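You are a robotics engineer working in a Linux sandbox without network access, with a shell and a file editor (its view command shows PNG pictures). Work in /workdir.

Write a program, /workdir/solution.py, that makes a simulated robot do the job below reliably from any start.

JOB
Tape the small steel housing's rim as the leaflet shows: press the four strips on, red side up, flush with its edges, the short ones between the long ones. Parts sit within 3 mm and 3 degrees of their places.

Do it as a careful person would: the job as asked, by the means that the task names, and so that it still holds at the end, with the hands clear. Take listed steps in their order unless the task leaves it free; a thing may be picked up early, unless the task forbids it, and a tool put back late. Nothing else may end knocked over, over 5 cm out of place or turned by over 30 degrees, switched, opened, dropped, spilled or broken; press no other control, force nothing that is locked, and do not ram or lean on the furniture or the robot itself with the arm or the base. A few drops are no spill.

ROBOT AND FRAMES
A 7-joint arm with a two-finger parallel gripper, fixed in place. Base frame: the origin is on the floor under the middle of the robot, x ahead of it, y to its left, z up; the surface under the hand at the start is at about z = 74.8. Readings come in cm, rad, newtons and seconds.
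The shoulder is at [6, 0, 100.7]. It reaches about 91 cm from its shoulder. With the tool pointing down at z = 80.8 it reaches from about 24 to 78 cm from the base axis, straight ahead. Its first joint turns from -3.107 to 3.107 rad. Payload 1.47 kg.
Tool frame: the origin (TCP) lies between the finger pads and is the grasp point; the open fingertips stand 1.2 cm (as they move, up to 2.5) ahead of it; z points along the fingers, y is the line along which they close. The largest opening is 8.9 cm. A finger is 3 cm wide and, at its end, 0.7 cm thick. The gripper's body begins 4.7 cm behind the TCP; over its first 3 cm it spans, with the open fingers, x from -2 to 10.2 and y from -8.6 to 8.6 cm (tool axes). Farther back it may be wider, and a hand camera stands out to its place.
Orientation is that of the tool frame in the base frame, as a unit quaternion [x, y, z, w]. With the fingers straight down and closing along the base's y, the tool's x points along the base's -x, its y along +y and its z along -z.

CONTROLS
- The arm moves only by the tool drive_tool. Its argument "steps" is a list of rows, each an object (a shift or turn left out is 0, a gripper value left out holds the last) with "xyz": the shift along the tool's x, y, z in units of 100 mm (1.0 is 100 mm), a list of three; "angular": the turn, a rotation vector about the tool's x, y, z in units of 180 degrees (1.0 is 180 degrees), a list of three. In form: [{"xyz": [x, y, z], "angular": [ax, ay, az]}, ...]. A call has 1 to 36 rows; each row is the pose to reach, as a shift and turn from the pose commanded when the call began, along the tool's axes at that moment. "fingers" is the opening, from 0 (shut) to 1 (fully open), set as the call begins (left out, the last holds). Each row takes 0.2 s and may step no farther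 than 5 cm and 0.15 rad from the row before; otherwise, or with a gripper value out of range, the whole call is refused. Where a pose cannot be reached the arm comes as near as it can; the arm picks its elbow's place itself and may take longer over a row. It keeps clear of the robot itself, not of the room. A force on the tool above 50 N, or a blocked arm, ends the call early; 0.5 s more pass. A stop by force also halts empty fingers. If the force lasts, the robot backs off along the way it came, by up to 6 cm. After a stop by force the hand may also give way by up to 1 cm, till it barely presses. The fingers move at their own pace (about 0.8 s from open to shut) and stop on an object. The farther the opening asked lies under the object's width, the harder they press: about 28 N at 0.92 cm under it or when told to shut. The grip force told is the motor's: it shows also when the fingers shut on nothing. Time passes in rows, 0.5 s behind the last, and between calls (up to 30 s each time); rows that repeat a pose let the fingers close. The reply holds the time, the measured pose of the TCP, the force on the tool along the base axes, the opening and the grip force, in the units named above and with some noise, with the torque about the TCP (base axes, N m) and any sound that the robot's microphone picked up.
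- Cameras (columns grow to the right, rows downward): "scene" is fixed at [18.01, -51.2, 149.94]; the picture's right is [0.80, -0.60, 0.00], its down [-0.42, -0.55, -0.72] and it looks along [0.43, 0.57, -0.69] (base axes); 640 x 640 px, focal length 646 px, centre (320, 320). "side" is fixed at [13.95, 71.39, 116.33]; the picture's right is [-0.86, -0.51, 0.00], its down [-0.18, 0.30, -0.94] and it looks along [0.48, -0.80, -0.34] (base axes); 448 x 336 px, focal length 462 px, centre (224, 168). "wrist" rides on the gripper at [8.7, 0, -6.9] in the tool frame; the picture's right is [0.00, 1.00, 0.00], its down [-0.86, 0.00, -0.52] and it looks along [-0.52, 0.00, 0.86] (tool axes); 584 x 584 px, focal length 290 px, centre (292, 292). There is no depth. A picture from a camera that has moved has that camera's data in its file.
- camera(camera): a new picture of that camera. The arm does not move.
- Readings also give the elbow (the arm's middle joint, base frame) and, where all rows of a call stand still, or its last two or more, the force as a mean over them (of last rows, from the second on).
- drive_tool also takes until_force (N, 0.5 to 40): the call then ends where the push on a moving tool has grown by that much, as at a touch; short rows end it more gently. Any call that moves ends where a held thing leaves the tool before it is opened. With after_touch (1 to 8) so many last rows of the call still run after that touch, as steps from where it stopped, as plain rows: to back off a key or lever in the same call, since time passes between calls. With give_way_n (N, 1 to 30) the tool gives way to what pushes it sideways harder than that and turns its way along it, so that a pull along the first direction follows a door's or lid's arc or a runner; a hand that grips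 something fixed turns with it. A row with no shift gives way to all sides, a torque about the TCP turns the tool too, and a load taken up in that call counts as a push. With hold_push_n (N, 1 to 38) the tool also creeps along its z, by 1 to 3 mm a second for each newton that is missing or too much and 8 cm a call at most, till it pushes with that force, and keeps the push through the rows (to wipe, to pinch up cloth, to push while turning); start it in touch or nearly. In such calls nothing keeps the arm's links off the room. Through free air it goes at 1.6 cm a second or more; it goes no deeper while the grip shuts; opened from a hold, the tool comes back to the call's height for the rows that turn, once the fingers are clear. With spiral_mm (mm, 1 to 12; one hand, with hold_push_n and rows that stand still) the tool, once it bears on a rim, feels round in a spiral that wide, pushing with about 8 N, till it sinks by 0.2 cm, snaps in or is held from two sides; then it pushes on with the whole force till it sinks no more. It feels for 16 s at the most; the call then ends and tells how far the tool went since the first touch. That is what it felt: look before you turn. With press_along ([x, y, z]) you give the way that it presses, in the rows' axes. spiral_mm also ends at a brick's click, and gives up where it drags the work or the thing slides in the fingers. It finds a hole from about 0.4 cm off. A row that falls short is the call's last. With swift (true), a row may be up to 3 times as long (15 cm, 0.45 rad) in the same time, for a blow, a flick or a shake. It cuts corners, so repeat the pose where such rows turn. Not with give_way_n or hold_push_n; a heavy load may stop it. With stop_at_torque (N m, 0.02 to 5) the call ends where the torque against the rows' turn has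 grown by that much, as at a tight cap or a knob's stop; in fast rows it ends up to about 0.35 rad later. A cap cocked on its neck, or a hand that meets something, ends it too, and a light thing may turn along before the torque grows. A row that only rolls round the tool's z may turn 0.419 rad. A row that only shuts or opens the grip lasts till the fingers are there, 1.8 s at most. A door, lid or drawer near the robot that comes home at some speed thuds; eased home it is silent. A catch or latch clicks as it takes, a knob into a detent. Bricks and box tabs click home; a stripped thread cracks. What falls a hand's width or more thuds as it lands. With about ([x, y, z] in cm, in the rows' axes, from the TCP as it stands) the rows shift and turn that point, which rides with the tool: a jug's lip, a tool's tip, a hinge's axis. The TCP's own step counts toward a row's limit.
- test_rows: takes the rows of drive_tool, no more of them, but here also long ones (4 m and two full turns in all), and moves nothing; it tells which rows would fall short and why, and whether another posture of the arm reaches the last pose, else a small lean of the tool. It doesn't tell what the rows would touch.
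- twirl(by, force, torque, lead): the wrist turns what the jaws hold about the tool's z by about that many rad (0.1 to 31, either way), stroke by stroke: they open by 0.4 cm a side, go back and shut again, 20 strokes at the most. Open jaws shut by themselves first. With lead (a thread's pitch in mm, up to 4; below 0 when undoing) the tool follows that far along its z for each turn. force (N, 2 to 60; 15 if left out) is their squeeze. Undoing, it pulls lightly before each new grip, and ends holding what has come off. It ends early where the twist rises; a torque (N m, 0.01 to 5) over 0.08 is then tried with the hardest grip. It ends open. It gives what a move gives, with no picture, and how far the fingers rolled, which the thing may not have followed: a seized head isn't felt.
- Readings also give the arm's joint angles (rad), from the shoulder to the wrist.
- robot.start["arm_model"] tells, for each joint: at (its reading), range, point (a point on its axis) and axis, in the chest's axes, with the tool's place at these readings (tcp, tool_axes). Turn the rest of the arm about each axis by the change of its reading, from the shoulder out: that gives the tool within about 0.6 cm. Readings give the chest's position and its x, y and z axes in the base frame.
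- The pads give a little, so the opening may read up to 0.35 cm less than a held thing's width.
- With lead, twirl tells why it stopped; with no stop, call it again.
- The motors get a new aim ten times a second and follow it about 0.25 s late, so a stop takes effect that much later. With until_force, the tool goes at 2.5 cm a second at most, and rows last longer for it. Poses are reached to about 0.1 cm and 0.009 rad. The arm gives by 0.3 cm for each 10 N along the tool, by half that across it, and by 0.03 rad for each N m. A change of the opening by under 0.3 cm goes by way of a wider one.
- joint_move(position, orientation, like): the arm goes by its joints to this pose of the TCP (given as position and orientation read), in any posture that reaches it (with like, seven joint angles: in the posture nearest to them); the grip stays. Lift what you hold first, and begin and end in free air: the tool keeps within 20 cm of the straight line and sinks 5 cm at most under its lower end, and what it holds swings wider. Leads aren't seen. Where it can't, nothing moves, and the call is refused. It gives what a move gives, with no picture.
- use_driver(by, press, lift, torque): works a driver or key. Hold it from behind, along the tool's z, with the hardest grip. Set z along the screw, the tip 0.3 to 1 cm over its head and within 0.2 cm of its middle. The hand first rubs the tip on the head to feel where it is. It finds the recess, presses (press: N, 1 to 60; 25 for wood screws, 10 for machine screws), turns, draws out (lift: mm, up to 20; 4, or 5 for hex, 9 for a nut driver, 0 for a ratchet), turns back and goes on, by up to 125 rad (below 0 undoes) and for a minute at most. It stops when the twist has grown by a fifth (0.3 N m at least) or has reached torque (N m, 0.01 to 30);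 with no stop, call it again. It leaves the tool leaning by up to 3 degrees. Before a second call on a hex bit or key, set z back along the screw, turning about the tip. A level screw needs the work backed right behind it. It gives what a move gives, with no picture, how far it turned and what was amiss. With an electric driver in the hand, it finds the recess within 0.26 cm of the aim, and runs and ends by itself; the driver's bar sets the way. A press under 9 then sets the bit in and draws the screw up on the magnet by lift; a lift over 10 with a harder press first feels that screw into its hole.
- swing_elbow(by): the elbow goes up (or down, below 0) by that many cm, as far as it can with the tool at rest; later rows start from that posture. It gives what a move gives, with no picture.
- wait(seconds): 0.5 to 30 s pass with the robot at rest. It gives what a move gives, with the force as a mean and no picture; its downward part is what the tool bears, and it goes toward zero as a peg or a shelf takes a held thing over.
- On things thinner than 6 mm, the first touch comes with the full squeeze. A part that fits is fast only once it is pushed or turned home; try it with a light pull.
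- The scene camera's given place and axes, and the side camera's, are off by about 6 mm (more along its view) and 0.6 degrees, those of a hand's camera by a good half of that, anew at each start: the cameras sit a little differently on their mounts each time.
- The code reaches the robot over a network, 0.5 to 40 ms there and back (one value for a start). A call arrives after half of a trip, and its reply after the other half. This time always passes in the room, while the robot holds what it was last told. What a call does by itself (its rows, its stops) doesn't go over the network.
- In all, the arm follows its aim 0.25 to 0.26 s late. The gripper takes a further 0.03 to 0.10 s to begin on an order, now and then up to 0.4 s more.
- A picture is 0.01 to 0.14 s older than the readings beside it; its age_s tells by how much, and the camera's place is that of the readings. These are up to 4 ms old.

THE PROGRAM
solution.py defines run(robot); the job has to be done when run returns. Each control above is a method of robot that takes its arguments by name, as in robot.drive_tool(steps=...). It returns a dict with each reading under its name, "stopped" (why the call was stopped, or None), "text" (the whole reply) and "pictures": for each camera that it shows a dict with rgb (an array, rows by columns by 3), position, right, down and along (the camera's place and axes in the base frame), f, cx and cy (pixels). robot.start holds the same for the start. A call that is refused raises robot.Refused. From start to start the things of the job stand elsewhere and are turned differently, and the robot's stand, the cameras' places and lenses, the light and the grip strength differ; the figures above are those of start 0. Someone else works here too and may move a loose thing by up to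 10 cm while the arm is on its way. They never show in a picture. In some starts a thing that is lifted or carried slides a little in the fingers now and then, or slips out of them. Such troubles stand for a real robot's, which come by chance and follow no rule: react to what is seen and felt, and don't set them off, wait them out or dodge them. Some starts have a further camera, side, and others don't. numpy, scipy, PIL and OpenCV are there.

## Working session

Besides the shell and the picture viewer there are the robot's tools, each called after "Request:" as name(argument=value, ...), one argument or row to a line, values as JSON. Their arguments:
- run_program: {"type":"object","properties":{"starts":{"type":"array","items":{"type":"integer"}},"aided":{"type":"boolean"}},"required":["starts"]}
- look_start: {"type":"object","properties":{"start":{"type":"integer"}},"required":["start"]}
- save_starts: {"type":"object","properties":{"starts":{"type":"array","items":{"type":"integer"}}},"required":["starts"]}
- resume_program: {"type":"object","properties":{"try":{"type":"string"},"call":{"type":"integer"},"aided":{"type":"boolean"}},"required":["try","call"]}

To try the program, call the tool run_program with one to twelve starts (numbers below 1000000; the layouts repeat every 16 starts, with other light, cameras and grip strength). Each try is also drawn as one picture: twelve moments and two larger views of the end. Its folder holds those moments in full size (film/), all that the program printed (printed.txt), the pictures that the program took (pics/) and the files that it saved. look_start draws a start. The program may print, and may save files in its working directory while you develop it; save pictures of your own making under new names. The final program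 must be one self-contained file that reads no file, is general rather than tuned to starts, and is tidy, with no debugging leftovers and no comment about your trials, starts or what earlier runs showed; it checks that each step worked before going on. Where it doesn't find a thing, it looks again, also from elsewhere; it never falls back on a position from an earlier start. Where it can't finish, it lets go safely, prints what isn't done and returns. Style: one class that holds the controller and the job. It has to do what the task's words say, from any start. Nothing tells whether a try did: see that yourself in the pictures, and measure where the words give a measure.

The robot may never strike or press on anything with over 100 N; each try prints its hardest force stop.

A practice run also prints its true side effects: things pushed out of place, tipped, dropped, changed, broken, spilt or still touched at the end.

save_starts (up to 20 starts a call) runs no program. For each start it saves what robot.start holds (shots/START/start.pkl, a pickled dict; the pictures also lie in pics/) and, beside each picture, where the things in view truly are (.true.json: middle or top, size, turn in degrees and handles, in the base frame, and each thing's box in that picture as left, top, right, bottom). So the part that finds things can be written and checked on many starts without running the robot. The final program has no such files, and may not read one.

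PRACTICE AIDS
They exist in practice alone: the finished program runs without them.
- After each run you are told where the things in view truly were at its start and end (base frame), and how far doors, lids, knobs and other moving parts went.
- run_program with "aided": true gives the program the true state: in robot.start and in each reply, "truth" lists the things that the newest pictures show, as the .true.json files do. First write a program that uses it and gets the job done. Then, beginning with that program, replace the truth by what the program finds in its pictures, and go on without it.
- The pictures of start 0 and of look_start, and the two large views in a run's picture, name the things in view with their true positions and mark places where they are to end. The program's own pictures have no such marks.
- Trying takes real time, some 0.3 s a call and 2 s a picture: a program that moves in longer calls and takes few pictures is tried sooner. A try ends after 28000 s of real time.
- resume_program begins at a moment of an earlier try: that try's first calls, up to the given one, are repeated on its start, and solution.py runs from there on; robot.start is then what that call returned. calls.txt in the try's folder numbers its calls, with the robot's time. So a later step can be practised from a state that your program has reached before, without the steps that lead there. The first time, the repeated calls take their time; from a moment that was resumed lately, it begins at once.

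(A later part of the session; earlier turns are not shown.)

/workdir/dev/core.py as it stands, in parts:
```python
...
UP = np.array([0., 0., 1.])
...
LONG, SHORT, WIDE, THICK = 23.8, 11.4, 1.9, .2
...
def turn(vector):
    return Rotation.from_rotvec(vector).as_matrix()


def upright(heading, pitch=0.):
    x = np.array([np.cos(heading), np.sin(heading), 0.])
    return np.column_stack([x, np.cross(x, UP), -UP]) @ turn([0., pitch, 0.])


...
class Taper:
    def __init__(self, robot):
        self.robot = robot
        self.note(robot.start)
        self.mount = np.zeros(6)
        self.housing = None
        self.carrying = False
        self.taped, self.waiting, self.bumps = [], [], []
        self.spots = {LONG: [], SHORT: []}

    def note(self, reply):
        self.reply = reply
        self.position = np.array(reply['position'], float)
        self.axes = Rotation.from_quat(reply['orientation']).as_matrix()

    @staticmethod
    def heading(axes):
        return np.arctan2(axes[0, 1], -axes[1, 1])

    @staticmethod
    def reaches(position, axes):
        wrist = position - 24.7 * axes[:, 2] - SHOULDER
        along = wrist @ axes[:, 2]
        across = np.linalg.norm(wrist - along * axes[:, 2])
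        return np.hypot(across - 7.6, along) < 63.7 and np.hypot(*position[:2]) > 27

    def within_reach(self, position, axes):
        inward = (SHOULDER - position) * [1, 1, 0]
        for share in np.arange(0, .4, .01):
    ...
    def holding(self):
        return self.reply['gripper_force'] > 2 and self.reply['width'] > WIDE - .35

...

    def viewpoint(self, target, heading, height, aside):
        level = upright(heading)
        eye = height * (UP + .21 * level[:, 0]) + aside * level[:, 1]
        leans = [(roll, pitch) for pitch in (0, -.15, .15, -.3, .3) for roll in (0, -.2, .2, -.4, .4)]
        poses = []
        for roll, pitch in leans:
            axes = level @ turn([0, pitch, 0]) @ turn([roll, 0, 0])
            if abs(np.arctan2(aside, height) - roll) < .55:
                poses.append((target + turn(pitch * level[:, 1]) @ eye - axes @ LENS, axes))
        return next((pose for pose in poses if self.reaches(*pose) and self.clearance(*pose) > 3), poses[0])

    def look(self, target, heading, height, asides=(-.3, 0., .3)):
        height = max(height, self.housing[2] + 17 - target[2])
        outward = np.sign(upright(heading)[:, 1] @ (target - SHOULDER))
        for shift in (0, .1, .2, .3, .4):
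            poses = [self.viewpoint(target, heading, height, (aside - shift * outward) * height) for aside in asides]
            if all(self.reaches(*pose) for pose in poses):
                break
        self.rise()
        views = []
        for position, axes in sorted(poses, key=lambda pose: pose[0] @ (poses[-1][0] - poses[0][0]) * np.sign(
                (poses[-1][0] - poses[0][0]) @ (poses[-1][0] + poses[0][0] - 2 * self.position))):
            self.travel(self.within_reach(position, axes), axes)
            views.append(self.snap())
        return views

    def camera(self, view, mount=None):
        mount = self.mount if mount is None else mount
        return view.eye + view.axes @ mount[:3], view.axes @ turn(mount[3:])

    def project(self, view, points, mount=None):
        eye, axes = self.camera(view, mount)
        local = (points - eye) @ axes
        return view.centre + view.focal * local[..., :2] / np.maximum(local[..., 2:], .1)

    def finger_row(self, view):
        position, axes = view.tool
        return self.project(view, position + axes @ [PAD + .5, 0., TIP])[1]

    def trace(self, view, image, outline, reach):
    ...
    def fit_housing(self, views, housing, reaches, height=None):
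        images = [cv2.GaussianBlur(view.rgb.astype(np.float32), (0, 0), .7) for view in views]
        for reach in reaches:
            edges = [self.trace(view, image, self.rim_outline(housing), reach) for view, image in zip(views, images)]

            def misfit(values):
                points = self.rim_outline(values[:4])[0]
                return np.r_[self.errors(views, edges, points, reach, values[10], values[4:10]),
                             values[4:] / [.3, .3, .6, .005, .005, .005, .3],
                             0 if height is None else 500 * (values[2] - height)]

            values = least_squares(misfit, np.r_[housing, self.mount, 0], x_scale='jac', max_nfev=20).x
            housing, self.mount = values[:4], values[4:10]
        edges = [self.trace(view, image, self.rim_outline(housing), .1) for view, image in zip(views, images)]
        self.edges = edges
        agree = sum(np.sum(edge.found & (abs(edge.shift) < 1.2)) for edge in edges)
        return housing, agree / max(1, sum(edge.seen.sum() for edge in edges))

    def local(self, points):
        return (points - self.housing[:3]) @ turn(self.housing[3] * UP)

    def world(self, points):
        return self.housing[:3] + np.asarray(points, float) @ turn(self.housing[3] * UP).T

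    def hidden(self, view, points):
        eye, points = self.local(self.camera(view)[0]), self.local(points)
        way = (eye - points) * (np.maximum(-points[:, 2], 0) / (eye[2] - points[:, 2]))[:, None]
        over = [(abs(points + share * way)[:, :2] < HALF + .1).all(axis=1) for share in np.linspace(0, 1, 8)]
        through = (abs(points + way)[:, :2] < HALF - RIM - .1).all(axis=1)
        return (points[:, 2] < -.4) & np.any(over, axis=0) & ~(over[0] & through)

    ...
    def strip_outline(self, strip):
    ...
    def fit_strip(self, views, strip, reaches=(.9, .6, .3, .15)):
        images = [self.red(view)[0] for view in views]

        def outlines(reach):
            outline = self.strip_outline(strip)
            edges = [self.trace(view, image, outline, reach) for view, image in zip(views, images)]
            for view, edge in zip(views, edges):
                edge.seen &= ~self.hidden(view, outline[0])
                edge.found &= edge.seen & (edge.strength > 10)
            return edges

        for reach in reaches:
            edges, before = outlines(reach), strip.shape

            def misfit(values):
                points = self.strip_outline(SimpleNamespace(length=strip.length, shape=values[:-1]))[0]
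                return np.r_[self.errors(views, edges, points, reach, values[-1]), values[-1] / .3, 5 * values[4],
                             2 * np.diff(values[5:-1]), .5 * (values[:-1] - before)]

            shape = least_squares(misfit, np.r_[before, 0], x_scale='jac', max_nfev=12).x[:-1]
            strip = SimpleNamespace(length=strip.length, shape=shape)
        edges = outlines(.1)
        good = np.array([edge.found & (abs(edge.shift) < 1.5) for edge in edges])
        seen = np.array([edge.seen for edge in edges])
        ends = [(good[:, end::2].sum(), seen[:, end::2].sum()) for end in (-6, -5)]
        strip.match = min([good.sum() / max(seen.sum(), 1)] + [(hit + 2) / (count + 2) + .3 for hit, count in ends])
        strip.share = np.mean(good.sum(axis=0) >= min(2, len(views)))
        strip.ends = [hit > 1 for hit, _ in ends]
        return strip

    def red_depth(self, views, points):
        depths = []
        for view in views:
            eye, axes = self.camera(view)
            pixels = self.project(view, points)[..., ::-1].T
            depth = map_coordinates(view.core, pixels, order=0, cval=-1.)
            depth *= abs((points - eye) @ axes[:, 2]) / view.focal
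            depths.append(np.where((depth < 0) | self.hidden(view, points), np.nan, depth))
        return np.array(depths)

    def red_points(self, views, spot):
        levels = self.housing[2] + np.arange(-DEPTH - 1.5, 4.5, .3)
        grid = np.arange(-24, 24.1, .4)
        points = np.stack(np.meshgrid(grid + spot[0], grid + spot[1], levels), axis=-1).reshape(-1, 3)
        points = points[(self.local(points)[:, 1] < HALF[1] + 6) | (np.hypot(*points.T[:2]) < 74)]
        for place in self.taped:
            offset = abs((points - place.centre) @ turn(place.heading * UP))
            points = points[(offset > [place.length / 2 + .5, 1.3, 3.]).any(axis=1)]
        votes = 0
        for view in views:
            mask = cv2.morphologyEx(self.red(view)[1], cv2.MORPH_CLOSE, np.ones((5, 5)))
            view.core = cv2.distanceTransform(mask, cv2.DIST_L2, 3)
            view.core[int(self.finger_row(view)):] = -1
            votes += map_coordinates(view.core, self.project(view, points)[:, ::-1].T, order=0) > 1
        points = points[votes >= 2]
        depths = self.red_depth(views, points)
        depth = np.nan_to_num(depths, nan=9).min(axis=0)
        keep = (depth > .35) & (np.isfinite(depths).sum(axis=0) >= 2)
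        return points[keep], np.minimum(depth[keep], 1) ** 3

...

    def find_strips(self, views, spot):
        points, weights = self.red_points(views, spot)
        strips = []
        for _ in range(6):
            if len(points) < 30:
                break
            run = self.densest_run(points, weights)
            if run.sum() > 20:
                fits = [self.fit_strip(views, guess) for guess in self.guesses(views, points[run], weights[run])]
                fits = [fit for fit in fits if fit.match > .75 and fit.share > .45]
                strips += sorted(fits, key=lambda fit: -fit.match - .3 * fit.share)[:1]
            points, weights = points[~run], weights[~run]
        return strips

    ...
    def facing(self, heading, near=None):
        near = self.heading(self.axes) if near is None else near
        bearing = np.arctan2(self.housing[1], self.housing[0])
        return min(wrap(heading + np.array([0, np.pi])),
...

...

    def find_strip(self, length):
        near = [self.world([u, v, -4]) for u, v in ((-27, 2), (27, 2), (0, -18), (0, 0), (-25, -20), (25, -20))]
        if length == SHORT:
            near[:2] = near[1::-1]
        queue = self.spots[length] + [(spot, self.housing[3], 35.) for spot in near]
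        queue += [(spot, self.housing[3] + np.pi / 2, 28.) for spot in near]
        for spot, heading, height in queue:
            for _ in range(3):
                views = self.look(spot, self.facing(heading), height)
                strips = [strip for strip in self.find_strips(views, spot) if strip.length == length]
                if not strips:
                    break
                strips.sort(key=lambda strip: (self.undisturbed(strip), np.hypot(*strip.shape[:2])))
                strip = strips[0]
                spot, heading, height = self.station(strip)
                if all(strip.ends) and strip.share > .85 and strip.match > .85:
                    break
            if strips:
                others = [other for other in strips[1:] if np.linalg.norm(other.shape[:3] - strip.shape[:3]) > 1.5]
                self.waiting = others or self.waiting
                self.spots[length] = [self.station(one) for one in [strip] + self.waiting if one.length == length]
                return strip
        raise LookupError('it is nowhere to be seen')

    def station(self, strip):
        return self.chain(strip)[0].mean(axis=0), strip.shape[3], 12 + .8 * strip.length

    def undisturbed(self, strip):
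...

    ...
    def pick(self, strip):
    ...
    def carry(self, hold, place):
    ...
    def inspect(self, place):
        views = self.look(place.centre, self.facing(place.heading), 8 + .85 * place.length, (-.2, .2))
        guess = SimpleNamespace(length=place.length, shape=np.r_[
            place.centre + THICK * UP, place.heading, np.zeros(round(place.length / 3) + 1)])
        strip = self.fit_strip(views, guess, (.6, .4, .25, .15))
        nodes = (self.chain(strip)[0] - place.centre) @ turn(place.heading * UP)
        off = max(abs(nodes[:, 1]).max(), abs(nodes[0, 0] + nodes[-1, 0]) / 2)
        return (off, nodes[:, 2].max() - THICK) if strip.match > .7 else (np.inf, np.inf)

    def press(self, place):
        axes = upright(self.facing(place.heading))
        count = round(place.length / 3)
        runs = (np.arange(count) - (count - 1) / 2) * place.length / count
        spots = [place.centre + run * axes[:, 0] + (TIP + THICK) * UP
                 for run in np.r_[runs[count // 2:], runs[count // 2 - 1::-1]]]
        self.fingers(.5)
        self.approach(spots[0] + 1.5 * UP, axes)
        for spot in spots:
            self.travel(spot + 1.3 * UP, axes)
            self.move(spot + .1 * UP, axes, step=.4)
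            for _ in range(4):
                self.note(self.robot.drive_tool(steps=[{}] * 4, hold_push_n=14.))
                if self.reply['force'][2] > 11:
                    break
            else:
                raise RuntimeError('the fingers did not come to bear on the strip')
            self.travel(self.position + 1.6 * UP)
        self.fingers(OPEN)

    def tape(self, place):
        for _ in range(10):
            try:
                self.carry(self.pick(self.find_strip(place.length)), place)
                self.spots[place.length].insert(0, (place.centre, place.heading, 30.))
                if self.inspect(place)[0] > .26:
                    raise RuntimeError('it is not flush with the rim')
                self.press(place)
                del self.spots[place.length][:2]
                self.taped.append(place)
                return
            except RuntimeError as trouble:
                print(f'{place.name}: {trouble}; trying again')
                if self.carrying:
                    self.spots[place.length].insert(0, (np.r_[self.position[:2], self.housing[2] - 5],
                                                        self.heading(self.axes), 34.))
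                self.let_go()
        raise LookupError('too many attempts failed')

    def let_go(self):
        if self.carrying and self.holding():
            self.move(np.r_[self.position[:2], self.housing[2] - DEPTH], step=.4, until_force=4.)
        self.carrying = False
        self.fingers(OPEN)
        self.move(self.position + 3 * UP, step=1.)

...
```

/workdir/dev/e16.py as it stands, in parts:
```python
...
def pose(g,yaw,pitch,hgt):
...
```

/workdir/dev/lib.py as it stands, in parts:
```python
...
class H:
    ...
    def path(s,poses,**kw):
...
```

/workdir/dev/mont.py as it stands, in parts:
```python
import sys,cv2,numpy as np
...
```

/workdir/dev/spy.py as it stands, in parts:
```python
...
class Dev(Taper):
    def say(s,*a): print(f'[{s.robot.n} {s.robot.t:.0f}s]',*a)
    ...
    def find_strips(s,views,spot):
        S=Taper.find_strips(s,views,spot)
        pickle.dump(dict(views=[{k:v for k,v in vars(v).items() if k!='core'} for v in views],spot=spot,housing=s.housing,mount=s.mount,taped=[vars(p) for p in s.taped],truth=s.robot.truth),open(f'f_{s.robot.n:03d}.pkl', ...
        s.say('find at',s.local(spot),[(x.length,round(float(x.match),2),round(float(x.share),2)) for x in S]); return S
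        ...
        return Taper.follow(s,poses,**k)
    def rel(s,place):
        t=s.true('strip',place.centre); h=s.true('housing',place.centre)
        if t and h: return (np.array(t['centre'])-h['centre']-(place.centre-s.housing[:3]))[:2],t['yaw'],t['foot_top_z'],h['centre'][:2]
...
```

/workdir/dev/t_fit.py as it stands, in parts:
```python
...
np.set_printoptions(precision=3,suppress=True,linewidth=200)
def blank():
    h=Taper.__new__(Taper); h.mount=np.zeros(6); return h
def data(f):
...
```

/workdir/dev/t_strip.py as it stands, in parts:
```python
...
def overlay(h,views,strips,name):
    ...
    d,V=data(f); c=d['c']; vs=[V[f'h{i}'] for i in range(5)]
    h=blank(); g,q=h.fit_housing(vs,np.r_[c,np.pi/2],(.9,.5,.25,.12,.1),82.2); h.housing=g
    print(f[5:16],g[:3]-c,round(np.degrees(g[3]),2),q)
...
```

View /workdir/start0/pics/000_scene.png

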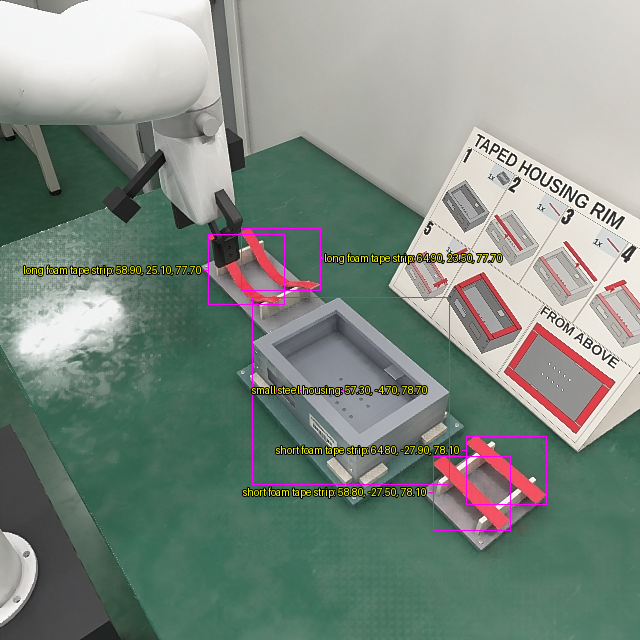

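```bash
cd /workdir; sed -n 430,450p dev/core.py; cat runs/023_start8/printed.txt | cut -c1-220; ls runs/023_start8 | head -40
cat > dev/t_find.py <<'E'
import sys; sys.path.insert(0,'dev')
from t_fit import *
from t_strip import overlay
def load(f):
    d=pickle.load(open(f,'rb')); h=blank(); h.housing=d['housing']; h.mount=d['mount']; h.taped=[SimpleNamespace(**p) for p in d['taped']]; h.bumps=[]
    return d,h,[SimpleNamespace(**v) for v in d['views']]
if __name__=='__main__':
  for f in sys.argv[1:]:
    d,h,vs=load(f); t=time.time(); S=h.find_strips(vs,d['spot'])
    print(f,h.local(d['spot']),round(time.time()-t,1))
    for s in S: print('   ',s.length,round(s.match,2),round(s.share,2),*np.array(s.ends)*1,h.local(s.shape[:3]),np.degrees(s.shape[3:]).round(0))
    overlay(h,vs,S,'/tmp/o_'+f.split('/')[-1][:-4]+'.png')
E
python dev/t_find.py runs/023_start8/f_168.pkl runs/023_start8/f_220.pkl runs/023_start8/f_268.pkl; python dev/mont.py /tmp/m.png 1 1700 /tmp/o_f_168.png /tmp/o_f_220.png /tmp/o_f_268.png
```

```text
                sides = []
                for axis in (0, 1):
                    for sign in (-1, 1):
                        outer, inner, between = (
                            lines[axis][pad + sign * round((HALF[1 - axis] - inset) * scale / cell):][:size]
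                            for inset in (0, RIM, RIM / 2))
                        side = np.sqrt(abs(outer * inner)) - between
                        sides.append(side.T if axis else side)
                score = np.mean(sides, axis=0) + np.min(sides, axis=0)
                if score.max() > best[0]:
                    cells = np.unravel_index(score.argmax(), score.shape)[::-1]
                    best = score.max(), np.r_[view.eye + (origin + steps @ cells) / scale, heading]
        return best[1] if best[0] > .7 else None

    def housing_views(self):
        yield from (self.view(self.robot.start['pictures'][name]) for name in ('scene', 'wrist'))
        for position in ((52., 0.), (48., -22.), (48., 22.), (36., 0.)):
            self.home(np.r_[position, TABLE + 35], 0.)
            yield self.view(self.robot.camera(camera='scene')['pictures']['scene'])
            yield self.snap()

[19 37s] housing [57.36  0.38 82.18] -89.95 [ 0.25 -0.04 -0.29]
[25 46s] find at [-27.   2.  -4.] [(23.8, 1.0, 1.0), (23.8, 0.99, 1.0)]
[25 46s] strip [-29.93   1.57  -7.26] [ 90.   0. -29. -38. -25.  -4.  20.  35.  33.  26.]
[30 59s] picked arcs [0.5 3.7] depth [0.27 1.55] pitch 0.0 head 90.0 1.89 10.2
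[33 64s]   hand lifted rel [ 0.05  0.18 -3.12] -90.0 7 [-8.62  2.48] 1.89 10.6
[37 72s]   hand over rel [ 0.06  0.17 -3.11] -90.0 7 [-8.71  2.49] 1.89 10.4
[45 83s]   settled 6 [0.02 0.02 0.  ] [-0.41  0.08 -0.05]
[46 83s]   hand low rel [ 0.02 -2.35  1.17] -90.0 7 [-0.23  2.47] 1.89 10.5
[54 91s] INSPECT near long strip [0.06 0.03] (array([-0.  ,  0.01]), -90.0, [82.2, 82.5], [57.3, 0.3])
[98 146s] find at [-28.21   7.58  -4.7 ] [(23.8, 1.0, 1.0)]
[98 146s] strip [-28.1    7.55  -7.22] [ 91.   0. -24. -33. -36. -20.   5.  26.  39.  29.]
[103 158s] picked arcs [-4.1 -0.9] depth [1.83 0.45] pitch 0.0 head 90.0 1.9 11.8
[106 163s]   hand lifted rel [-0.01 -0.05 -3.07] -90.0 6 [-8.67  2.43] 1.9 12.0
[108 166s]   hand over rel [ 0.02 -0.06 -3.1 ] -90.0 7 [-8.6  2.4] 1.9 11.3
[110 171s]   settled 0 [ 0.    0.04 -0.05] [ 0.08  0.08 -0.05]
[111 171s]   hand low rel [0.03 2.52 1.12] -90.0 6 [-0.18  2.42] 1.9 11.9
[119 179s] INSPECT far long strip [ 0.13 -0.01] (array([0.1 , 0.09]), -90.0, [82.2, 82.5], [57.3, 0.3])
[168 236s] find at [27.  2. -4.] [(11.4, 0.91, 1.0)]
[168 236s] strip [22.8   1.43 -4.24] [89.  2. -3. -0. -0.  1.]
[172 248s] picked arcs [-1.7  1.2] depth [1.49 1.46] pitch -0.0 head 88.0 1.85 11.6
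[175 251s]   hand lifted rel [-0.04  0.1   1.65] -92.0 0 [1.45 1.75] 1.85 11.7
[180 263s]   hand over rel [0.18 0.02 1.65] -180.0 0 [1.45 1.75] 1.85 11.6
[183 268s]   settled 1 [ 0.05 -0.    0.01] [-0.23 -0.11  0.18]
[184 268s]   hand low rel [0.19 0.02 1.66] -180.0 0 [1.46 1.76] 1.85 11.1
[192 275s] INSPECT left short strip [ 0.06 -0.04] (array([-0.19,  0.1 ]), -180.0, [82.2, 82.5], [57.4, 0.3])
[220 309s] find at [27.  2. -4.] []
[226 318s] find at [-27.   2.  -4.] []
[232 325s] find at [  0. -18.  -4.] [(11.4, 0.84, 0.87), (23.8, 0.97, 0.9)]
[238 334s] find at [-10.76  -2.08   2.81] [(23.8, 0.99, 0.81), (23.8, 1.0, 1.0)]
[244 344s] find at [ 0.  0. -4.] [(11.4, 0.75, 0.89)]
[250 352s] find at [-9.7   0.62  2.48] [(23.8, 1.0, 0.89), (23.8, 1.0, 1.0)]
[256 363s] find at [-25. -20.  -4.] []
[262 372s] find at [ 25. -20.  -4.] []
[268 380s] find at [27.  2. -4.] []
[274 392s] find at [-27.   2.  -4.] [(23.8, 1.0, 0.54)]
[280 399s] find at [  0. -18.  -4.] []
[286 406s] find at [ 0.  0. -4.] [(23.8, 1.0, 1.0), (23.8, 1.0, 1.0)]
[292 416s] find at [-25. -20.  -4.] []
[298 424s] find at [ 25. -20.  -4.] []
not done: the right short strip, because it is nowhere to be seen
[302 431s] END near long strip (array([-0.  ,  0.01]), -90.0, [82.2, 82.4], [57.4, 0.3])
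[302 431s] END far long strip (array([0.  , 0.09]), -90.0, [82.2, 82.4], [57.4, 0.3])
[302 431s] END left short strip (array([-0.09,  0.1 ]), -180.0, [82.2, 82.4], [57.4, 0.3])
calls.txt
f_025.pkl
f_098.pkl
f_168.pkl
f_220.pkl
f_226.pkl
f_232.pkl
f_238.pkl
f_244.pkl
f_250.pkl
f_256.pkl
f_262.pkl
f_268.pkl
f_274.pkl
f_280.pkl
f_286.pkl
f_292.pkl
f_298.pkl
film
film.png
pics
printed.txt
solution.py
runs/023_start8/f_168.pkl [27.  2. -4.] 2.6
    11.4 0.91 1.0 1 1 [22.804  1.428 -4.236] [89.  2. -3. -0. -0.  1.]
runs/023_start8/f_220.pkl [27.  2. -4.] 1.9
runs/023_start8/f_268.pkl [27.  2. -4.] 4.4
```

View /tmp/m.png

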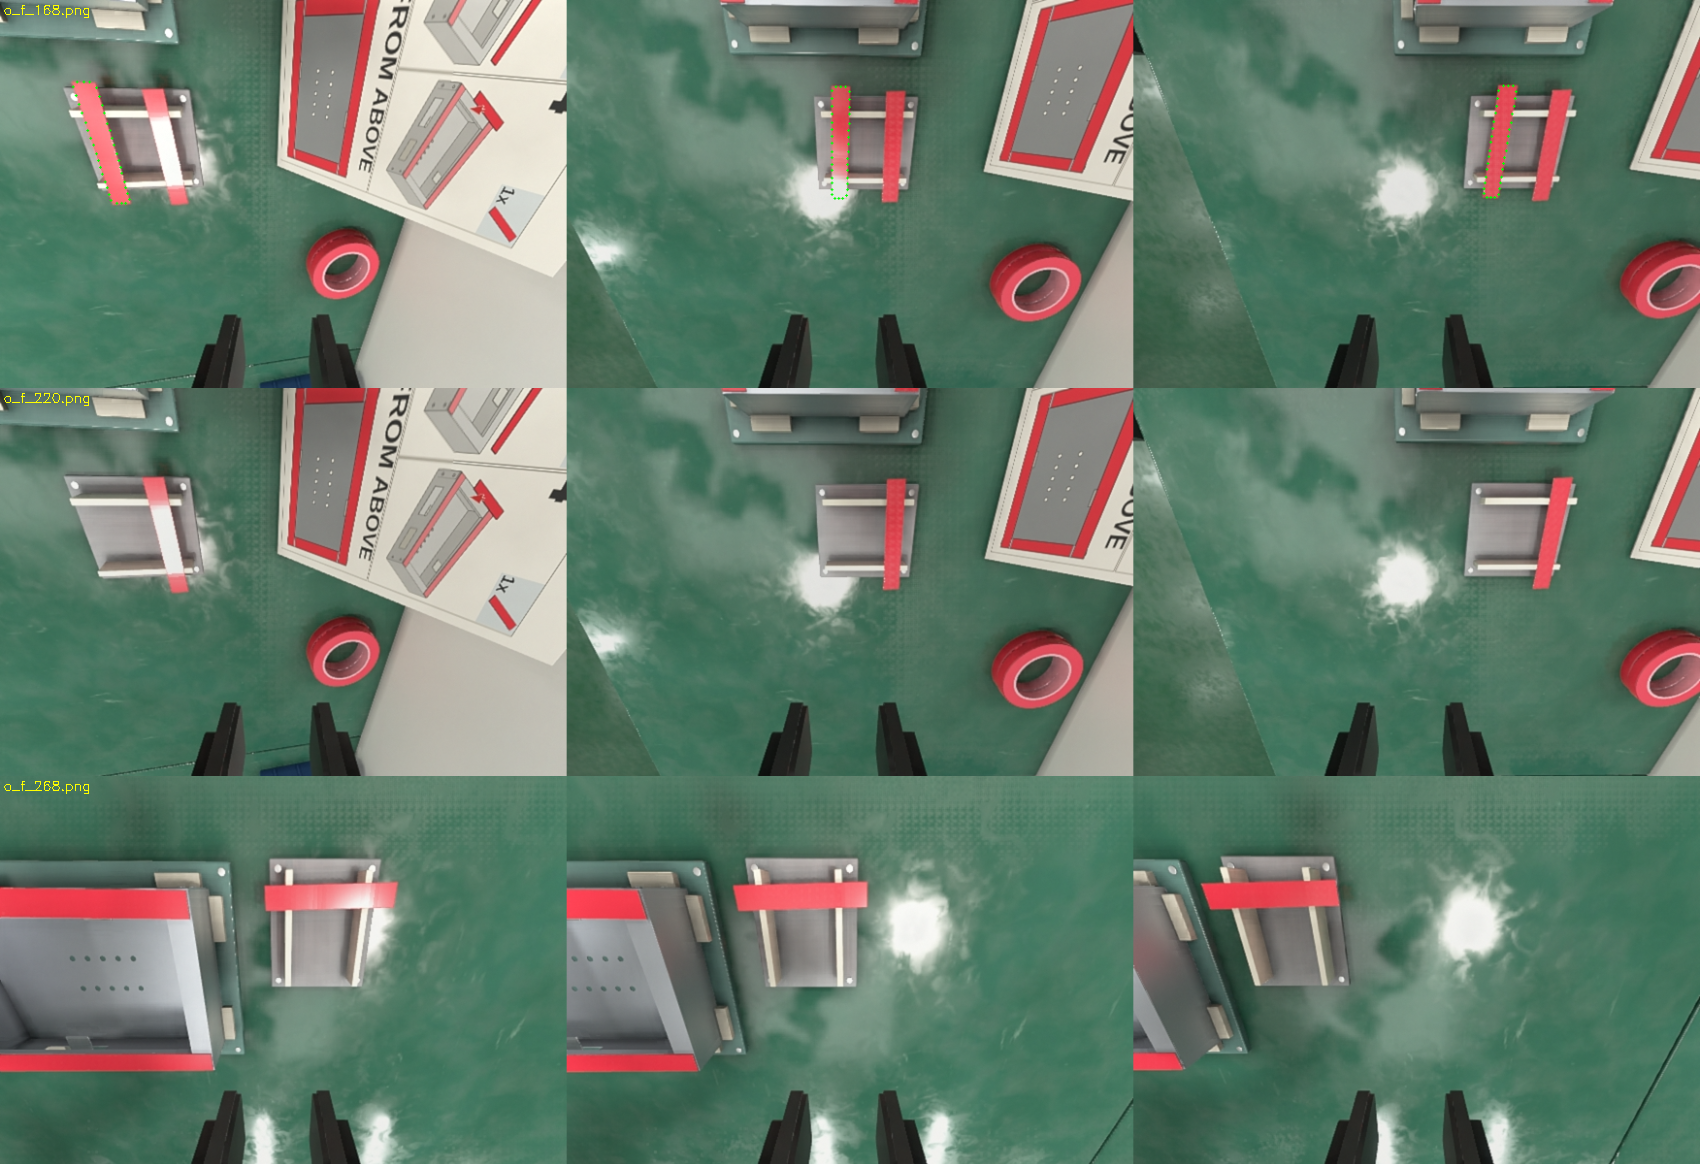

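```bash
cd /workdir; python - <<'E'
import re
s=open('dev/core.py').read()
def rep(a,b,n=1):
    global s
    assert s.count(a)>=1,a
    s=s.replace(a,b) if n==0 else s.replace(a,b,n)
rep("        self.edges = edges\n","")
rep('''    def viewpoint(self, target, heading, height, aside):
        level = upright(heading)
        eye = height * (UP + .21 * level[:, 0]) + aside * level[:, 1]
        leans = [(roll, pitch) for pitch in (0, -.15, .15, -.3, .3) for roll in (0, -.2, .2, -.4, .4)]
''','''    def viewpoint(self, target, heading, height, aside, pitches):
        level = upright(heading)
        eye = height * (UP + .21 * level[:, 0]) + aside * level[:, 1]
        leans = [(roll, pitch) for pitch in pitches for roll in (0, -.2, .2, -.4, .4)]
''')
rep('''            poses = [self.viewpoint(target, heading, height, (aside - shift * outward) * height) for aside in asides]
''','''            poses = [self.viewpoint(target, heading, height, (aside - shift * outward) * height,
                                    (-.28, .28, -.15, .15, 0) if 0 < k < len(asides) - 1 else (0, .15, -.15, .3, -.3))
                     for k, aside in enumerate(asides)]
''')
rep('''        for position, axes in sorted(poses, key=lambda pose: pose[0] @ (poses[-1][0] - poses[0][0]) * np.sign(
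                (poses[-1][0] - poses[0][0]) @ (poses[-1][0] + poses[0][0] - 2 * self.position))):
''','''        if np.linalg.norm(poses[-1][0] - self.position) < np.linalg.norm(poses[0][0] - self.position):
            poses.reverse()
        for position, axes in poses:
''')
rep('''    @staticmethod
    def red(view):
        rgb = cv2.GaussianBlur(view.rgb.astype(np.float32), (0, 0), .7)
        mask = rgb[..., 0] - rgb[..., 1:].max(axis=2) > .3 * (rgb[..., 0] + 20)
        return rgb[..., 0] - rgb[..., 1], mask.astype(np.uint8)
''','''    def mark_red(self, view):
        red, green, blue = cv2.GaussianBlur(view.rgb.astype(np.float32), (0, 0), .7).transpose(2, 0, 1)
        mask = red - np.maximum(green, blue) > .3 * (red + 20)
        glare = ~mask & (red > green - 12) & (red > (np.percentile(red[mask], 60) if mask.any() else 255))
        blind = cv2.morphologyEx(glare.astype(np.uint8), cv2.MORPH_OPEN, np.ones((5, 5)))
        blind[int(self.finger_row(view)):] = 1
        for place in self.taped:
            box = np.array([(-1, -1, 1), (1, -1, 1), (1, 1, 1), (-1, 1, 1)]) * [place.length / 2 + .3, 1.25, THICK]
            corners = self.project(view, place.centre + box @ turn(place.heading * UP).T)
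            cv2.fillConvexPoly(blind, np.round(corners).astype(np.int32), 1)
        mask = cv2.morphologyEx((mask | (blind > 0)).astype(np.uint8), cv2.MORPH_CLOSE, np.ones((5, 5)))
        view.redness = red - green
        view.core = np.where(blind, -1, cv2.distanceTransform(mask, cv2.DIST_L2, 3))

    def core_at(self, view, points):
        return map_coordinates(view.core, self.project(view, points)[:, ::-1].T, order=0, cval=-1.)
''')
rep('''        images = [self.red(view)[0] for view in views]

        def outlines(reach):
            outline = self.strip_outline(strip)
            edges = [self.trace(view, image, outline, reach) for view, image in zip(views, images)]
            for view, edge in zip(views, edges):
                edge.seen &= ~self.hidden(view, outline[0])
''','''        def outlines(reach):
            outline = self.strip_outline(strip)
            edges = [self.trace(view, view.redness, outline, reach) for view in views]
            for view, edge in zip(views, edges):
                edge.seen &= ~self.hidden(view, outline[0]) & (self.core_at(view, outline[0] - .5 * outline[2]) >= 0)
''')
rep('''            pixels = self.project(view, points)[..., ::-1].T
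            depth = map_coordinates(view.core, pixels, order=0, cval=-1.)
            depth *= abs((points - eye) @ axes[:, 2]) / view.focal
''','''            depth = self.core_at(view, points) * abs((points - eye) @ axes[:, 2]) / view.focal
''')
rep('''        for place in self.taped:
            offset = abs((points - place.centre) @ turn(place.heading * UP))
            points = points[(offset > [place.length / 2 + .5, 1.3, 3.]).any(axis=1)]
        votes = 0
        for view in views:
            mask = cv2.morphologyEx(self.red(view)[1], cv2.MORPH_CLOSE, np.ones((5, 5)))
            view.core = cv2.distanceTransform(mask, cv2.DIST_L2, 3)
            view.core[int(self.finger_row(view)):] = -1
            votes += map_coordinates(view.core, self.project(view, points)[:, ::-1].T, order=0) > 1
        points = points[votes >= 2]
''','''        points = points[sum(self.core_at(view, points) > 1 for view in views) >= 2]
''')
rep('''    def find_strips(self, views, spot):
''','''    def find_strips(self, views, spot):
        for view in views:
            self.mark_red(view)
''')
rep('''        guess = SimpleNamespace(length=place.length, shape=np.r_[
''','''        for view in views:
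            self.mark_red(view)
        guess = SimpleNamespace(length=place.length, shape=np.r_[
''')
open('dev/core.py','w').write(s)
E
sed -i "s/def blank():/def blank():/; s/h.mount=np.zeros(6); return h/h.mount=np.zeros(6); h.taped=[]; h.bumps=[]; return h/" dev/t_fit.py
sed -i "s/np.r_\[c,np.pi\/2\]/np.r_[c,-np.pi\/2]/" dev/t_strip.py
sed -i "s/if k!='core'/if k not in('core','redness')/" dev/spy.py
python dev/t_find.py runs/023_start8/f_*.pkl; python dev/t_strip.py 20 | cut -c1-110
```

```text
runs/023_start8/f_025.pkl [-27.   2.  -4.] 1.2
    23.8 1.0 1.0 1 1 [-29.93    1.566  -7.253] [ 90.   0. -29. -38. -25.  -4.  20.  36.  33.  26.]
    23.8 1.0 1.0 1 1 [-28.093   7.569  -7.304] [ 91.   0. -26. -32. -36. -19.   5.  25.  39.  29.]
runs/023_start8/f_098.pkl [-28.206   7.584  -4.697] 0.6
    23.8 1.0 1.0 1 1 [-28.1     7.554  -7.213] [ 91.   0. -24. -33. -36. -20.   5.  26.  39.  29.]
runs/023_start8/f_168.pkl [27.  2. -4.] 0.8
    11.4 1.0 1.0 1 1 [23.194  7.457 -4.302] [92.  1. -2. -0. -0.  2.]
    11.4 1.0 1.0 1 1 [22.804  1.428 -4.237] [88.  2. -3. -0. -0.  2.]
runs/023_start8/f_220.pkl [27.  2. -4.] 0.7
    11.4 1.0 1.0 1 1 [23.185  7.485 -4.163] [92. -0. -2. -0.  0.  2.]
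runs/023_start8/f_226.pkl [-27.   2.  -4.] 0.4
runs/023_start8/f_232.pkl [  0. -18.  -4.] 0.3
runs/023_start8/f_238.pkl [-10.764  -2.075   2.812] 0.3
runs/023_start8/f_244.pkl [ 0.  0. -4.] 0.4
runs/023_start8/f_250.pkl [-9.703  0.618  2.478] 0.3
runs/023_start8/f_256.pkl [-25. -20.  -4.] 0.3
runs/023_start8/f_262.pkl [ 25. -20.  -4.] 0.3
runs/023_start8/f_268.pkl [27.  2. -4.] 0.9
runs/023_start8/f_274.pkl [-27.   2.  -4.] 0.3
runs/023_start8/f_280.pkl [  0. -18.  -4.] 0.4
runs/023_start8/f_286.pkl [ 0.  0. -4.] 0.9
runs/023_start8/f_292.pkl [-25. -20.  -4.] 0.3
runs/023_start8/f_298.pkl [ 25. -20.  -4.] 0.5
021_start14 [ 0.124 -0.004 -0.   ] -90.03 0.9848675914249685
   l 1.5
       23.8 1.0 1.0 1 1 [ 7.676 28.165 77.381] 75.03 [ 90.4  -0.2 -25.4 -33.1 -36.5 -20.5   5.   25.6  39.   2
       23.8 1.0 1.0 1 1 [ 1.697 29.743 77.33 ] 75.01 [ 89.5  -0.1 -30.3 -38.2 -26.   -4.6  19.8  36.3  33.   2
   m 1.3
       23.8 1.0 1.0 1 1 [ 1.701 29.723 77.218] 74.97 [ 89.5  -0.3 -29.9 -36.5 -26.1  -3.7  19.   35.   32.6  2
       23.8 1.0 1.0 1 1 [ 7.719 28.131 77.207] 74.91 [ 90.4   0.1 -26.5 -32.6 -34.3 -21.    4.6  24.7  37.7  2
   s 0.9
       11.4 1.0 1.0 1 1 [  7.577 -23.255  78.138] 78.12 [91.5 -1.1  2.1 -0.8  0.1  1.9]
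       11.4 1.0 1.0 1 1 [  1.584 -22.825  78.122] 78.1 [88.4  0.7 -0.2 -0.2  1.2 -1.1]
   t 1.4
       11.4 1.0 1.0 1 1 [  1.608 -22.851  78.199] 78.19 [88.4  2.4 -0.1  0.2  0.7 -0.2]
       11.4 0.99 1.0 1 1 [  7.607 -23.235  78.146] 78.12 [91.5  1.7  0.3 -0.5  0.2  1.7]
022_start0/ [-0.044  0.161  0.   ] -90.04 0.9558823529411765
   l 0.9
       23.8 1.0 1.0 1 1 [ 7.531 28.34  77.283] 74.97 [ 90.4   0.1 -24.8 -32.7 -35.3 -20.2   4.7  25.7  39.   2
       23.8 1.0 1.0 1 1 [ 1.531 29.923 77.306] 75.0 [ 89.5   0.  -29.4 -37.6 -26.3  -4.   19.8  35.9  33.   25
   m 0.9
       23.8 1.0 0.93 1 0 [ 1.528 29.893 77.31 ] 74.96 [ 89.5   0.1 -29.  -38.8 -26.   -5.3  20.6  36.7  31.3  
       23.8 1.0 1.0 1 1 [ 7.523 28.346 77.298] 74.98 [ 90.4   0.1 -26.  -31.8 -35.9 -19.8   4.6  26.3  38.6  2
   s 0.9
       11.4 1.0 1.0 1 1 [  7.478 -23.022  78.147] 78.14 [91.5 -1.1  2.  -0.6  0.2  1.4]
       11.4 1.0 1.0 1 1 [  1.477 -22.625  78.116] 78.1 [88.5  0.8  0.2 -0.2  0.5  0.3]
   t 1.3
       11.4 1.0 1.0 1 1 [  1.427 -22.643  78.157] 78.15 [88.5  2.2 -0.5  0.1  0.5 -0.2]
       11.4 1.0 1.0 1 1 [  7.432 -23.044  78.157] 78.14 [91.5  1.   1.3 -0.9  0.   1.7]
022_start21 [-0.012  0.162  0.   ] -90.22 0.9798994974874372
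   l 1.1
       23.8 0.99 1.0 1 1 [ 7.584 28.27  77.269] 74.96 [ 90.2   0.1 -26.1 -32.9 -35.9 -20.    4.2  25.5  38.7  
       23.8 1.0 1.0 1 1 [ 1.581 29.895 77.291] 75.0 [ 89.3  -0.1 -29.8 -37.6 -26.3  -4.1  19.3  35.5  32.9  24
   m 1.0
       23.8 1.0 1.0 1 1 [ 1.581 29.927 77.357] 75.03 [ 89.3  -0.1 -31.1 -38.2 -26.   -4.8  20.2  35.9  32.6  2
       23.8 1.0 1.0 1 1 [ 7.556 28.356 77.366] 75.03 [ 90.2  -0.  -27.4 -31.9 -36.8 -19.6   5.4  25.8  38.3  3
   s 2.1
       11.4 0.99 1.0 1 1 [  7.507 -23.067  78.043] 78.04 [91.4 -0.9  2.1 -0.2 -0.1  2.7]
       11.4 1.0 1.0 1 1 [  1.49  -22.615  78.035] 78.01 [88.4  1.6  0.4 -0.1  0.8  0.9]
   t 2.4
       11.4 1.0 1.0 1 1 [  1.447 -22.656  78.147] 78.1 [88.3  4.3 -0.7 -1.3  0.8  0.3]
       11.4 1.0 1.0 1 1 [  7.443 -23.068  78.089] 78.07 [91.3  2.   1.5 -0.6  0.5  1.7]
022_start23 [ 0.011 -0.029 -0.   ] -89.72 0.9885786802030457
   l 1.1
       23.8 1.0 1.0 1 1 [ 7.595 28.251 77.287] 74.97 [ 90.8   0.  -24.6 -32.9 -35.2 -20.5   4.6  25.4  38.9  2
       23.8 1.0 1.0 1 1 [ 1.583 29.796 77.302] 75.0 [ 89.9   0.  -30.  -38.  -25.9  -4.2  19.8  35.5  32.8  25
   m 1.0
       23.8 1.0 0.96 1 1 [ 1.577 29.716 77.322] 75.01 [ 89.9   0.  -29.5 -38.7 -26.2  -4.3  20.8  35.9  29.9  
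       23.8 0.98 1.0 1 1 [ 7.575 28.193 77.342] 75.02 [ 90.8  -0.1 -26.  -32.2 -36.6 -19.7   4.6  25.9  39.2  
   s 1.2
       11.4 0.97 1.0 1 1 [  1.522 -22.85   77.973] 77.94 [88.8  0.9 -1.3 -0.3  0.3  1.9]
       11.4 1.0 1.0 1 1 [  7.554 -23.235  78.006] 78.0 [91.8 -1.7 -0.  -0.1 -1.   3.3]
   t 1.5
       11.4 1.0 1.0 1 1 [  1.459 -22.868  78.068] 78.05 [88.7  2.6 -2.4 -0.2  0.1  0.1]
       11.4 1.0 1.0 1 1 [  7.488 -23.248  78.088] 78.07 [91.7  0.6  0.3 -0.7 -0.3  2.3]
022_start28 [-0.118 -0.023  0.   ] -90.18 0.9798488664987406
   l 1.0
       23.8 1.0 1.0 1 1 [ 7.444 28.09  77.254] 74.96 [ 90.2   0.1 -26.2 -32.6 -36.3 -20.    3.9  24.9  38.4  2
       23.8 1.0 1.0 1 1 [ 1.45  29.692 77.247] 74.97 [ 89.4   0.1 -30.2 -37.9 -26.   -4.2  18.8  35.1  33.   2
   m 1.0
       23.8 1.0 0.96 1 1 [ 1.484 29.722 77.302] 74.99 [ 89.4   0.1 -30.  -39.2 -27.3  -5.2  19.   36.2  29.   
       23.8 0.99 1.0 1 1 [ 7.472 28.121 77.276] 74.98 [ 90.2  -0.1 -27.8 -32.7 -36.2 -19.9   3.5  25.3  38.6  
   s 1.0
       11.4 1.0 1.0 1 1 [  7.361 -23.23   78.073] 78.07 [91.4 -1.9  2.  -0.2 -0.4  2.9]
       11.4 1.0 1.0 1 1 [  1.369 -22.799  78.035] 78.0 [88.4  0.5  0.3 -0.3  1.1  0.9]
   t 1.4
       11.4 1.0 1.0 1 1 [  1.362 -22.856  78.197] 78.17 [88.3  3.3 -2.5 -0.1  0.8  0. ]
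       11.4 0.99 1.0 1 1 [  7.353 -23.269  78.119] 78.09 [91.3  1.2  0.4 -0.6  0.2  2.6]
022_start35 [ 0.031 -0.051  0.   ] -89.83 0.9623115577889447
   l 0.9
       23.8 0.99 1.0 1 1 [ 7.633 28.135 77.382] 75.06 [ 90.6  -0.1 -24.9 -33.2 -36.6 -19.6   4.7  25.4  39.   
       23.8 1.0 1.0 1 1 [ 1.634 29.691 77.356] 75.06 [ 89.7  -0.1 -29.1 -38.5 -26.3  -3.8  19.5  35.8  32.7  2
   m 1.1
       23.8 1.0 1.0 1 1 [ 1.591 29.734 77.434] 75.08 [ 89.7  -0.1 -32.6 -37.5 -27.5  -4.5  20.5  36.5  32.4  2
       23.8 1.0 0.91 1 1 [ 7.569 28.197 77.482] 75.12 [ 90.6  -0.1 -24.1 -32.9 -37.1 -20.1   6.3  24.7  39.   
   s 1.6
       11.4 1.0 1.0 1 1 [  7.519 -23.273  78.102] 78.1 [91.7 -0.6  1.5 -0.3 -0.1  1.7]
       11.4 1.0 1.0 1 1 [  1.502 -22.926  78.139] 78.12 [88.7  1.9 -2.5  0.5  0.   1.3]
   t 2.4
       11.4 1.0 1.0 1 1 [  1.61  -22.932  78.315] 78.29 [88.7  2.5  0.9 -1.1  0.7 -1.1]
       11.4 1.0 1.0 1 1 [  7.588 -23.307  78.325] 78.29 [91.6  0.6  2.9 -1.9  0.7 -0.1]
022_start42 [0.037 0.116 0.   ] -90.07 0.9818181818181818
   l 0.9
       23.8 1.0 1.0 1 1 [ 1.628 29.881 77.317] 75.02 [ 89.5  -0.  -29.7 -37.9 -26.3  -4.   19.6  35.6  32.6  2
       23.8 1.0 1.0 1 1 [ 7.625 28.299 77.306] 74.98 [ 90.4   0.  -25.6 -32.8 -36.2 -20.1   4.7  25.7  38.5  2
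   m 1.1
       23.8 1.0 1.0 1 1 [ 7.592 28.311 77.343] 74.96 [ 90.4  -0.1 -26.4 -32.  -37.3 -21.    5.5  25.9  38.8  2
       23.8 1.0 0.94 1 0 [ 1.61  29.891 77.332] 75.01 [ 89.5   0.  -31.3 -37.5 -27.1  -4.1  20.2  35.8  32.6  
   s 1.6
       11.4 1.0 1.0 1 1 [  7.52  -23.112  78.17 ] 78.18 [91.4 -0.4  0.9  0.  -0.5  1.1]
       11.4 1.0 1.0 1 1 [  1.528 -22.701  78.147] 78.14 [88.6  1.6 -0.6  0.4  0.6 -0.5]
   t 2.1
       11.4 1.0 1.0 1 1 [  1.549 -22.716  78.177] 78.17 [88.4  1.9 -0.9  0.3  0.6 -0.7]
       11.4 1.0 1.0 1 1 [  7.544 -23.113  78.149] 78.14 [91.4  1.3  0.9 -0.4  0.2  0.9]
022_start9/ [ 0.023  0.065 -0.   ] -90.22 0.9873737373737373
   l 1.8
       23.8 1.0 1.0 1 1 [ 7.575 28.188 77.234] 74.93 [ 90.2   0.2 -26.1 -32.7 -35.6 -20.1   4.1  25.8  38.1  2
       23.8 1.0 1.0 1 1 [ 1.572 29.797 77.257] 74.96 [ 89.3   0.  -29.7 -38.  -26.2  -4.3  19.4  35.3  32.5  2
   m 1.7
       23.8 1.0 0.99 1 1 [ 7.593 28.223 77.279] 74.98 [ 90.2   0.1 -27.5 -32.1 -36.  -19.9   4.1  25.5  38.   
   s 3.5
       11.4 1.0 1.0 1 1 [  1.531 -22.772  78.071] 78.04 [88.4 -3.6 -4.2  1.   0.3  3.5]
       11.4 1.0 1.0 1 1 [  7.515 -23.184  78.142] 78.14 [91.4 -3.8  0.3  0.7 -0.6  3.6]
       11.4 1.0 1.0 1 1 [  7.518 -23.182  78.134] 78.14 [91.4 -3.7  0.2  0.8 -0.7  3.7]
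       11.4 1.0 1.0 1 1 [  7.515 -23.184  78.141] 78.14 [91.4 -3.9  0.4  0.7 -0.6  3.7]
   t 2.2
       11.4 1.0 1.0 1 1 [  1.499 -22.72   78.114] 78.1 [88.3  3.4 -0.5 -0.2  0.5 -0. ]
       11.4 0.98 1.0 1 1 [  7.509 -23.139  78.089] 78.08 [91.3  2.3 -0.  -0.2 -0.1  1.5]
```

```bash
cd /workdir; python - <<'E'
s=open('dev/core.py').read()
def rep(a,b,n=1):
    global s
    assert s.count(a)>=1,a
    s=s.replace(a,b) if n==0 else s.replace(a,b,n)
a=s.index("    def find_strip(self, length):"); b=s.index("    def station(self, strip):")
s=s[:a]+'''    def stations(self, length):
        while self.hints[length]:
            yield self.hints[length].pop()
        side = -1 if length == LONG else 1
        spots = [self.world([side * u, v, -4]) for u, v in ((27, 2), (-27, 2), (0, -18), (0, 0), (25, -20), (-25, -20))]
        for heading, height in ((self.housing[3], 33.), (self.housing[3] + np.pi / 2, 27.)):
            yield from ((spot, heading, height) for spot in spots)

    def find_strip(self, length):
        for spot, heading, height in self.stations(length):
            for _ in range(3):
                views = self.look(spot, self.facing(heading), height)
                strips = [strip for strip in self.find_strips(views, spot) if strip.length == length]
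                if not strips:
                    break
                strips.sort(key=lambda strip: (self.undisturbed(strip), np.hypot(*strip.shape[:2])))
                strip = strips[0]
                spot, heading, height = self.station(strip)
                if all(strip.ends) and strip.share > .85 and strip.match > .85:
                    break
            if strips:
                others = [other for other in strips[1:] if np.linalg.norm(other.shape[:3] - strip.shape[:3]) > 1.5]
                self.waiting += others
                self.hints[length] += [self.station(one) for one in others + [strip]]
                return strip
        raise LookupError('it is nowhere to be seen')

'''+s[b:]
rep("self.spots = {LONG: [], SHORT: []}","self.hints = {LONG: [], SHORT: []}")
a=s.index("    def tape(self, place):"); b=s.index("    def let_go(self):")
s=s[:a]+'''    def tape(self, place):
        hints = self.hints[place.length]
        for _ in range(10):
            try:
                hold = self.pick(self.find_strip(place.length))
                self.carry(hold, place)
                if self.inspect(place)[0] > .26:
                    hints.append((place.centre, place.heading, 30.))
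                    raise RuntimeError('it is not flush with the rim')
                hints.pop()
                self.press(place)
                self.taped.append(place)
                return
            except RuntimeError as trouble:
                print(f'{place.name}: {trouble}; trying again')
                if self.carrying:
                    hints.append((np.r_[self.position[:2], self.housing[2] - 5], self.heading(self.axes), 32.))
                self.let_go()
        raise LookupError('too many attempts failed')

'''+s[b:]
rep("hold_push_n=14.","hold_push_n=20.")
rep("self.reply['force'][2] > 11","self.reply['force'][2] > 16")
open('dev/core.py','w').write(s)
s=open('dev/spy.py').read()
rep("    def rel(s,place):",'''    def let_go(s):
        if s.carrying:
            s.say('DROP at',s.local(s.position),'holding',s.holding()); s.robot.camera(camera='scene')
            for t in s.robot.truth or []:
                if 'strip' in t['name']: s.say('    ',t['name'][:5],s.local(np.array(t['centre'])),t['yaw'],t['tilt'],t['foot_top_z'])
        Taper.let_go(s)
    def rel(s,place):''')
open('dev/spy.py','w').write(s)
E
cat dev/core.py dev/spy.py > solution.py; python -c "import solution"
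```

```text
(no output)
```

Request:
run_program(
  starts=[9],
  aided=true,
)

```text
start 9: the program ran to its end; ended at 307 s after 210 calls; force stops 0; side effects: none; picture: runs/024_start9/film.png
truly, at the start (base frame, cm): long foam tape strip middle [63.9, 15.1, 77.7], turned -90.0 degrees; long foam tape strip middle [69.9, 13.5, 77.7], turned -90.0 degrees; short foam tape strip middle [63.8, -37.5, 78.1], turned -91.0 degrees; short foam tape strip middle [69.8, -37.9, 78.1], turned -89.0 degrees; small steel housing middle [62.3, -14.7, 78.7], turned -90.0 degrees
truly, at the end (base frame, cm): long foam tape strip middle [55.4, -14.6, 82.3], turned -91.0 degrees; long foam tape strip middle [69.4, -14.6, 82.3], turned -90.0 degrees; short foam tape strip middle [46.5, -5.0, 74.1], turned -91.0 degrees; short foam tape strip middle [69.8, -37.9, 78.1], turned -89.0 degrees; small steel housing middle [62.4, -14.7, 78.7], turned -90.0 degrees; taping leaflet middle [88.2, -12.0, 87.3], turned -101.0 degrees
05  0.04] [-0.41  0.24  0.08]
[41 80s]   hand low rel [-0.05 -2.85  1.02] -91.0 5 [-0.28  2.42] 1.87 13.4
[49 88s] INSPECT near long strip [0.15 0.05] (array([-0.1 , -0.01]), -91.0, [82.2, 82.4], [62.4, -14.7])
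   !! 66 110.5 stopped in row 2: the held thing left the tool; the commanded pose is  [55.43, -7.21, 85.38]
   !! 76 122.5 stopped in row 2: the held thing left the tool; the commanded pose is  [55.27, -16.11, 85.19]
[100 150s] find at [-28.17   7.53  -4.62] [(23.8, 1.0, 1.0)]
[100 150s] strip [-28.09   7.54  -7.19] [ 90.   0. -28. -32. -36. -20.   5.  26.  38.  30.]
[105 163s] picked arcs [-4.  -0.8] depth [1.82 0.47] pitch -0.0 head 90.0 1.87 12.2
[108 167s]   hand lifted rel [ 0.   -0.07 -3.06] -89.0 7 [-8.66  2.44] 1.87 11.7
[110 170s]   hand over rel [ 0.1  -0.13 -3.09] -90.0 7 [-8.69  2.41] 1.87 12.0
[119 184s]   settled 7 [ 0.01  0.03 -0.05] [0.   0.   0.16]
[120 184s]   hand low rel [-0.03  2.49  1.11] -90.0 7 [-0.19  2.41] 1.87 12.0
[128 193s] INSPECT far long strip [0.11 0.14] (array([-0.1 ,  0.11]), -90.0, [82.2, 82.4], [62.4, -14.7])
   !! 165 242.9 stopped in row 2: the held thing left the tool; the commanded pose is  [69.33, -22.1, 84.94]
[179 258s] find at [27.  2. -4.] [(11.4, 1.0, 1.0), (11.4, 1.0, 1.0)]
[179 258s] strip [22.81  1.52 -4.09] [88. -1. -2. -0.  1. -2.]
[183 271s] picked arcs [-1.7  1.2] depth [1.41 1.43] pitch 0.0 head 88.0 1.89 12.1
[186 274s]   hand lifted rel [0.   0.2  0.48] -92.0 2 [-0.12  1.08] 1.89 11.2
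   !! 188 281.6 stopped in row 21: the held thing left the tool; the commanded pose is [46.24, 2.01, 88.56]
left short strip: the strip slipped out of the fingers; trying again
[188 282s] DROP at [-16.62 -16.1    6.37] holding False
[189 282s]      long  [-0.02 -6.92  0.11] -91.0 0 [82.2, 82.4]
[189 282s]      long  [-0.04  7.08  0.11] -90.0 0 [82.2, 82.4]
[189 282s]      short [ -9.61 -15.83  -8.09] -91.0 0 [74.0, 74.2]
[189 282s]      short [23.26  7.51 -4.09] -89.0 0 [77.9, 78.2]
[197 290s] find at [-16.62 -16.1   -5.  ] [(11.4, 1.0, 1.0)]
[197 290s] strip [ -9.69 -15.9   -7.97] [89.  1.  0. -0. -1.  0.]
not done: the left short strip, because it lies flat
[205 299s] find at [ -9.69 -15.9   -7.97] [(11.4, 1.0, 1.0)]
[205 299s] strip [ -9.7  -15.86  -8.01] [89.  1.  0. -0.  0. -0.]
not done: the right short strip, because it lies flat
[210 307s] END near long strip (array([-0.  ,  0.09]), -91.0, [82.2, 82.4], [62.4, -14.7])
[210 307s] END far long strip (array([0.  , 0.11]), -90.0, [82.2, 82.4], [62.4, -14.7])
```

```bash
cd /workdir; cat >> dev/skip.py <<'E'

_fs=Dev.find_strips
Dev.given=[]
def _find(s,views,spot): return [x for x in _fs(s,views,spot) if all(np.linalg.norm(x.shape[:3]-g)>1.5 for g in s.given)]
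def _peel(s,strip): s.given.append(strip.shape[:3]); raise LookupError('it lies flat')
Dev.find_strips=_find; Dev.peel=_peel
E
cat dev/core.py dev/spy.py dev/skip.py > solution.py
```

```text
(no output)
```

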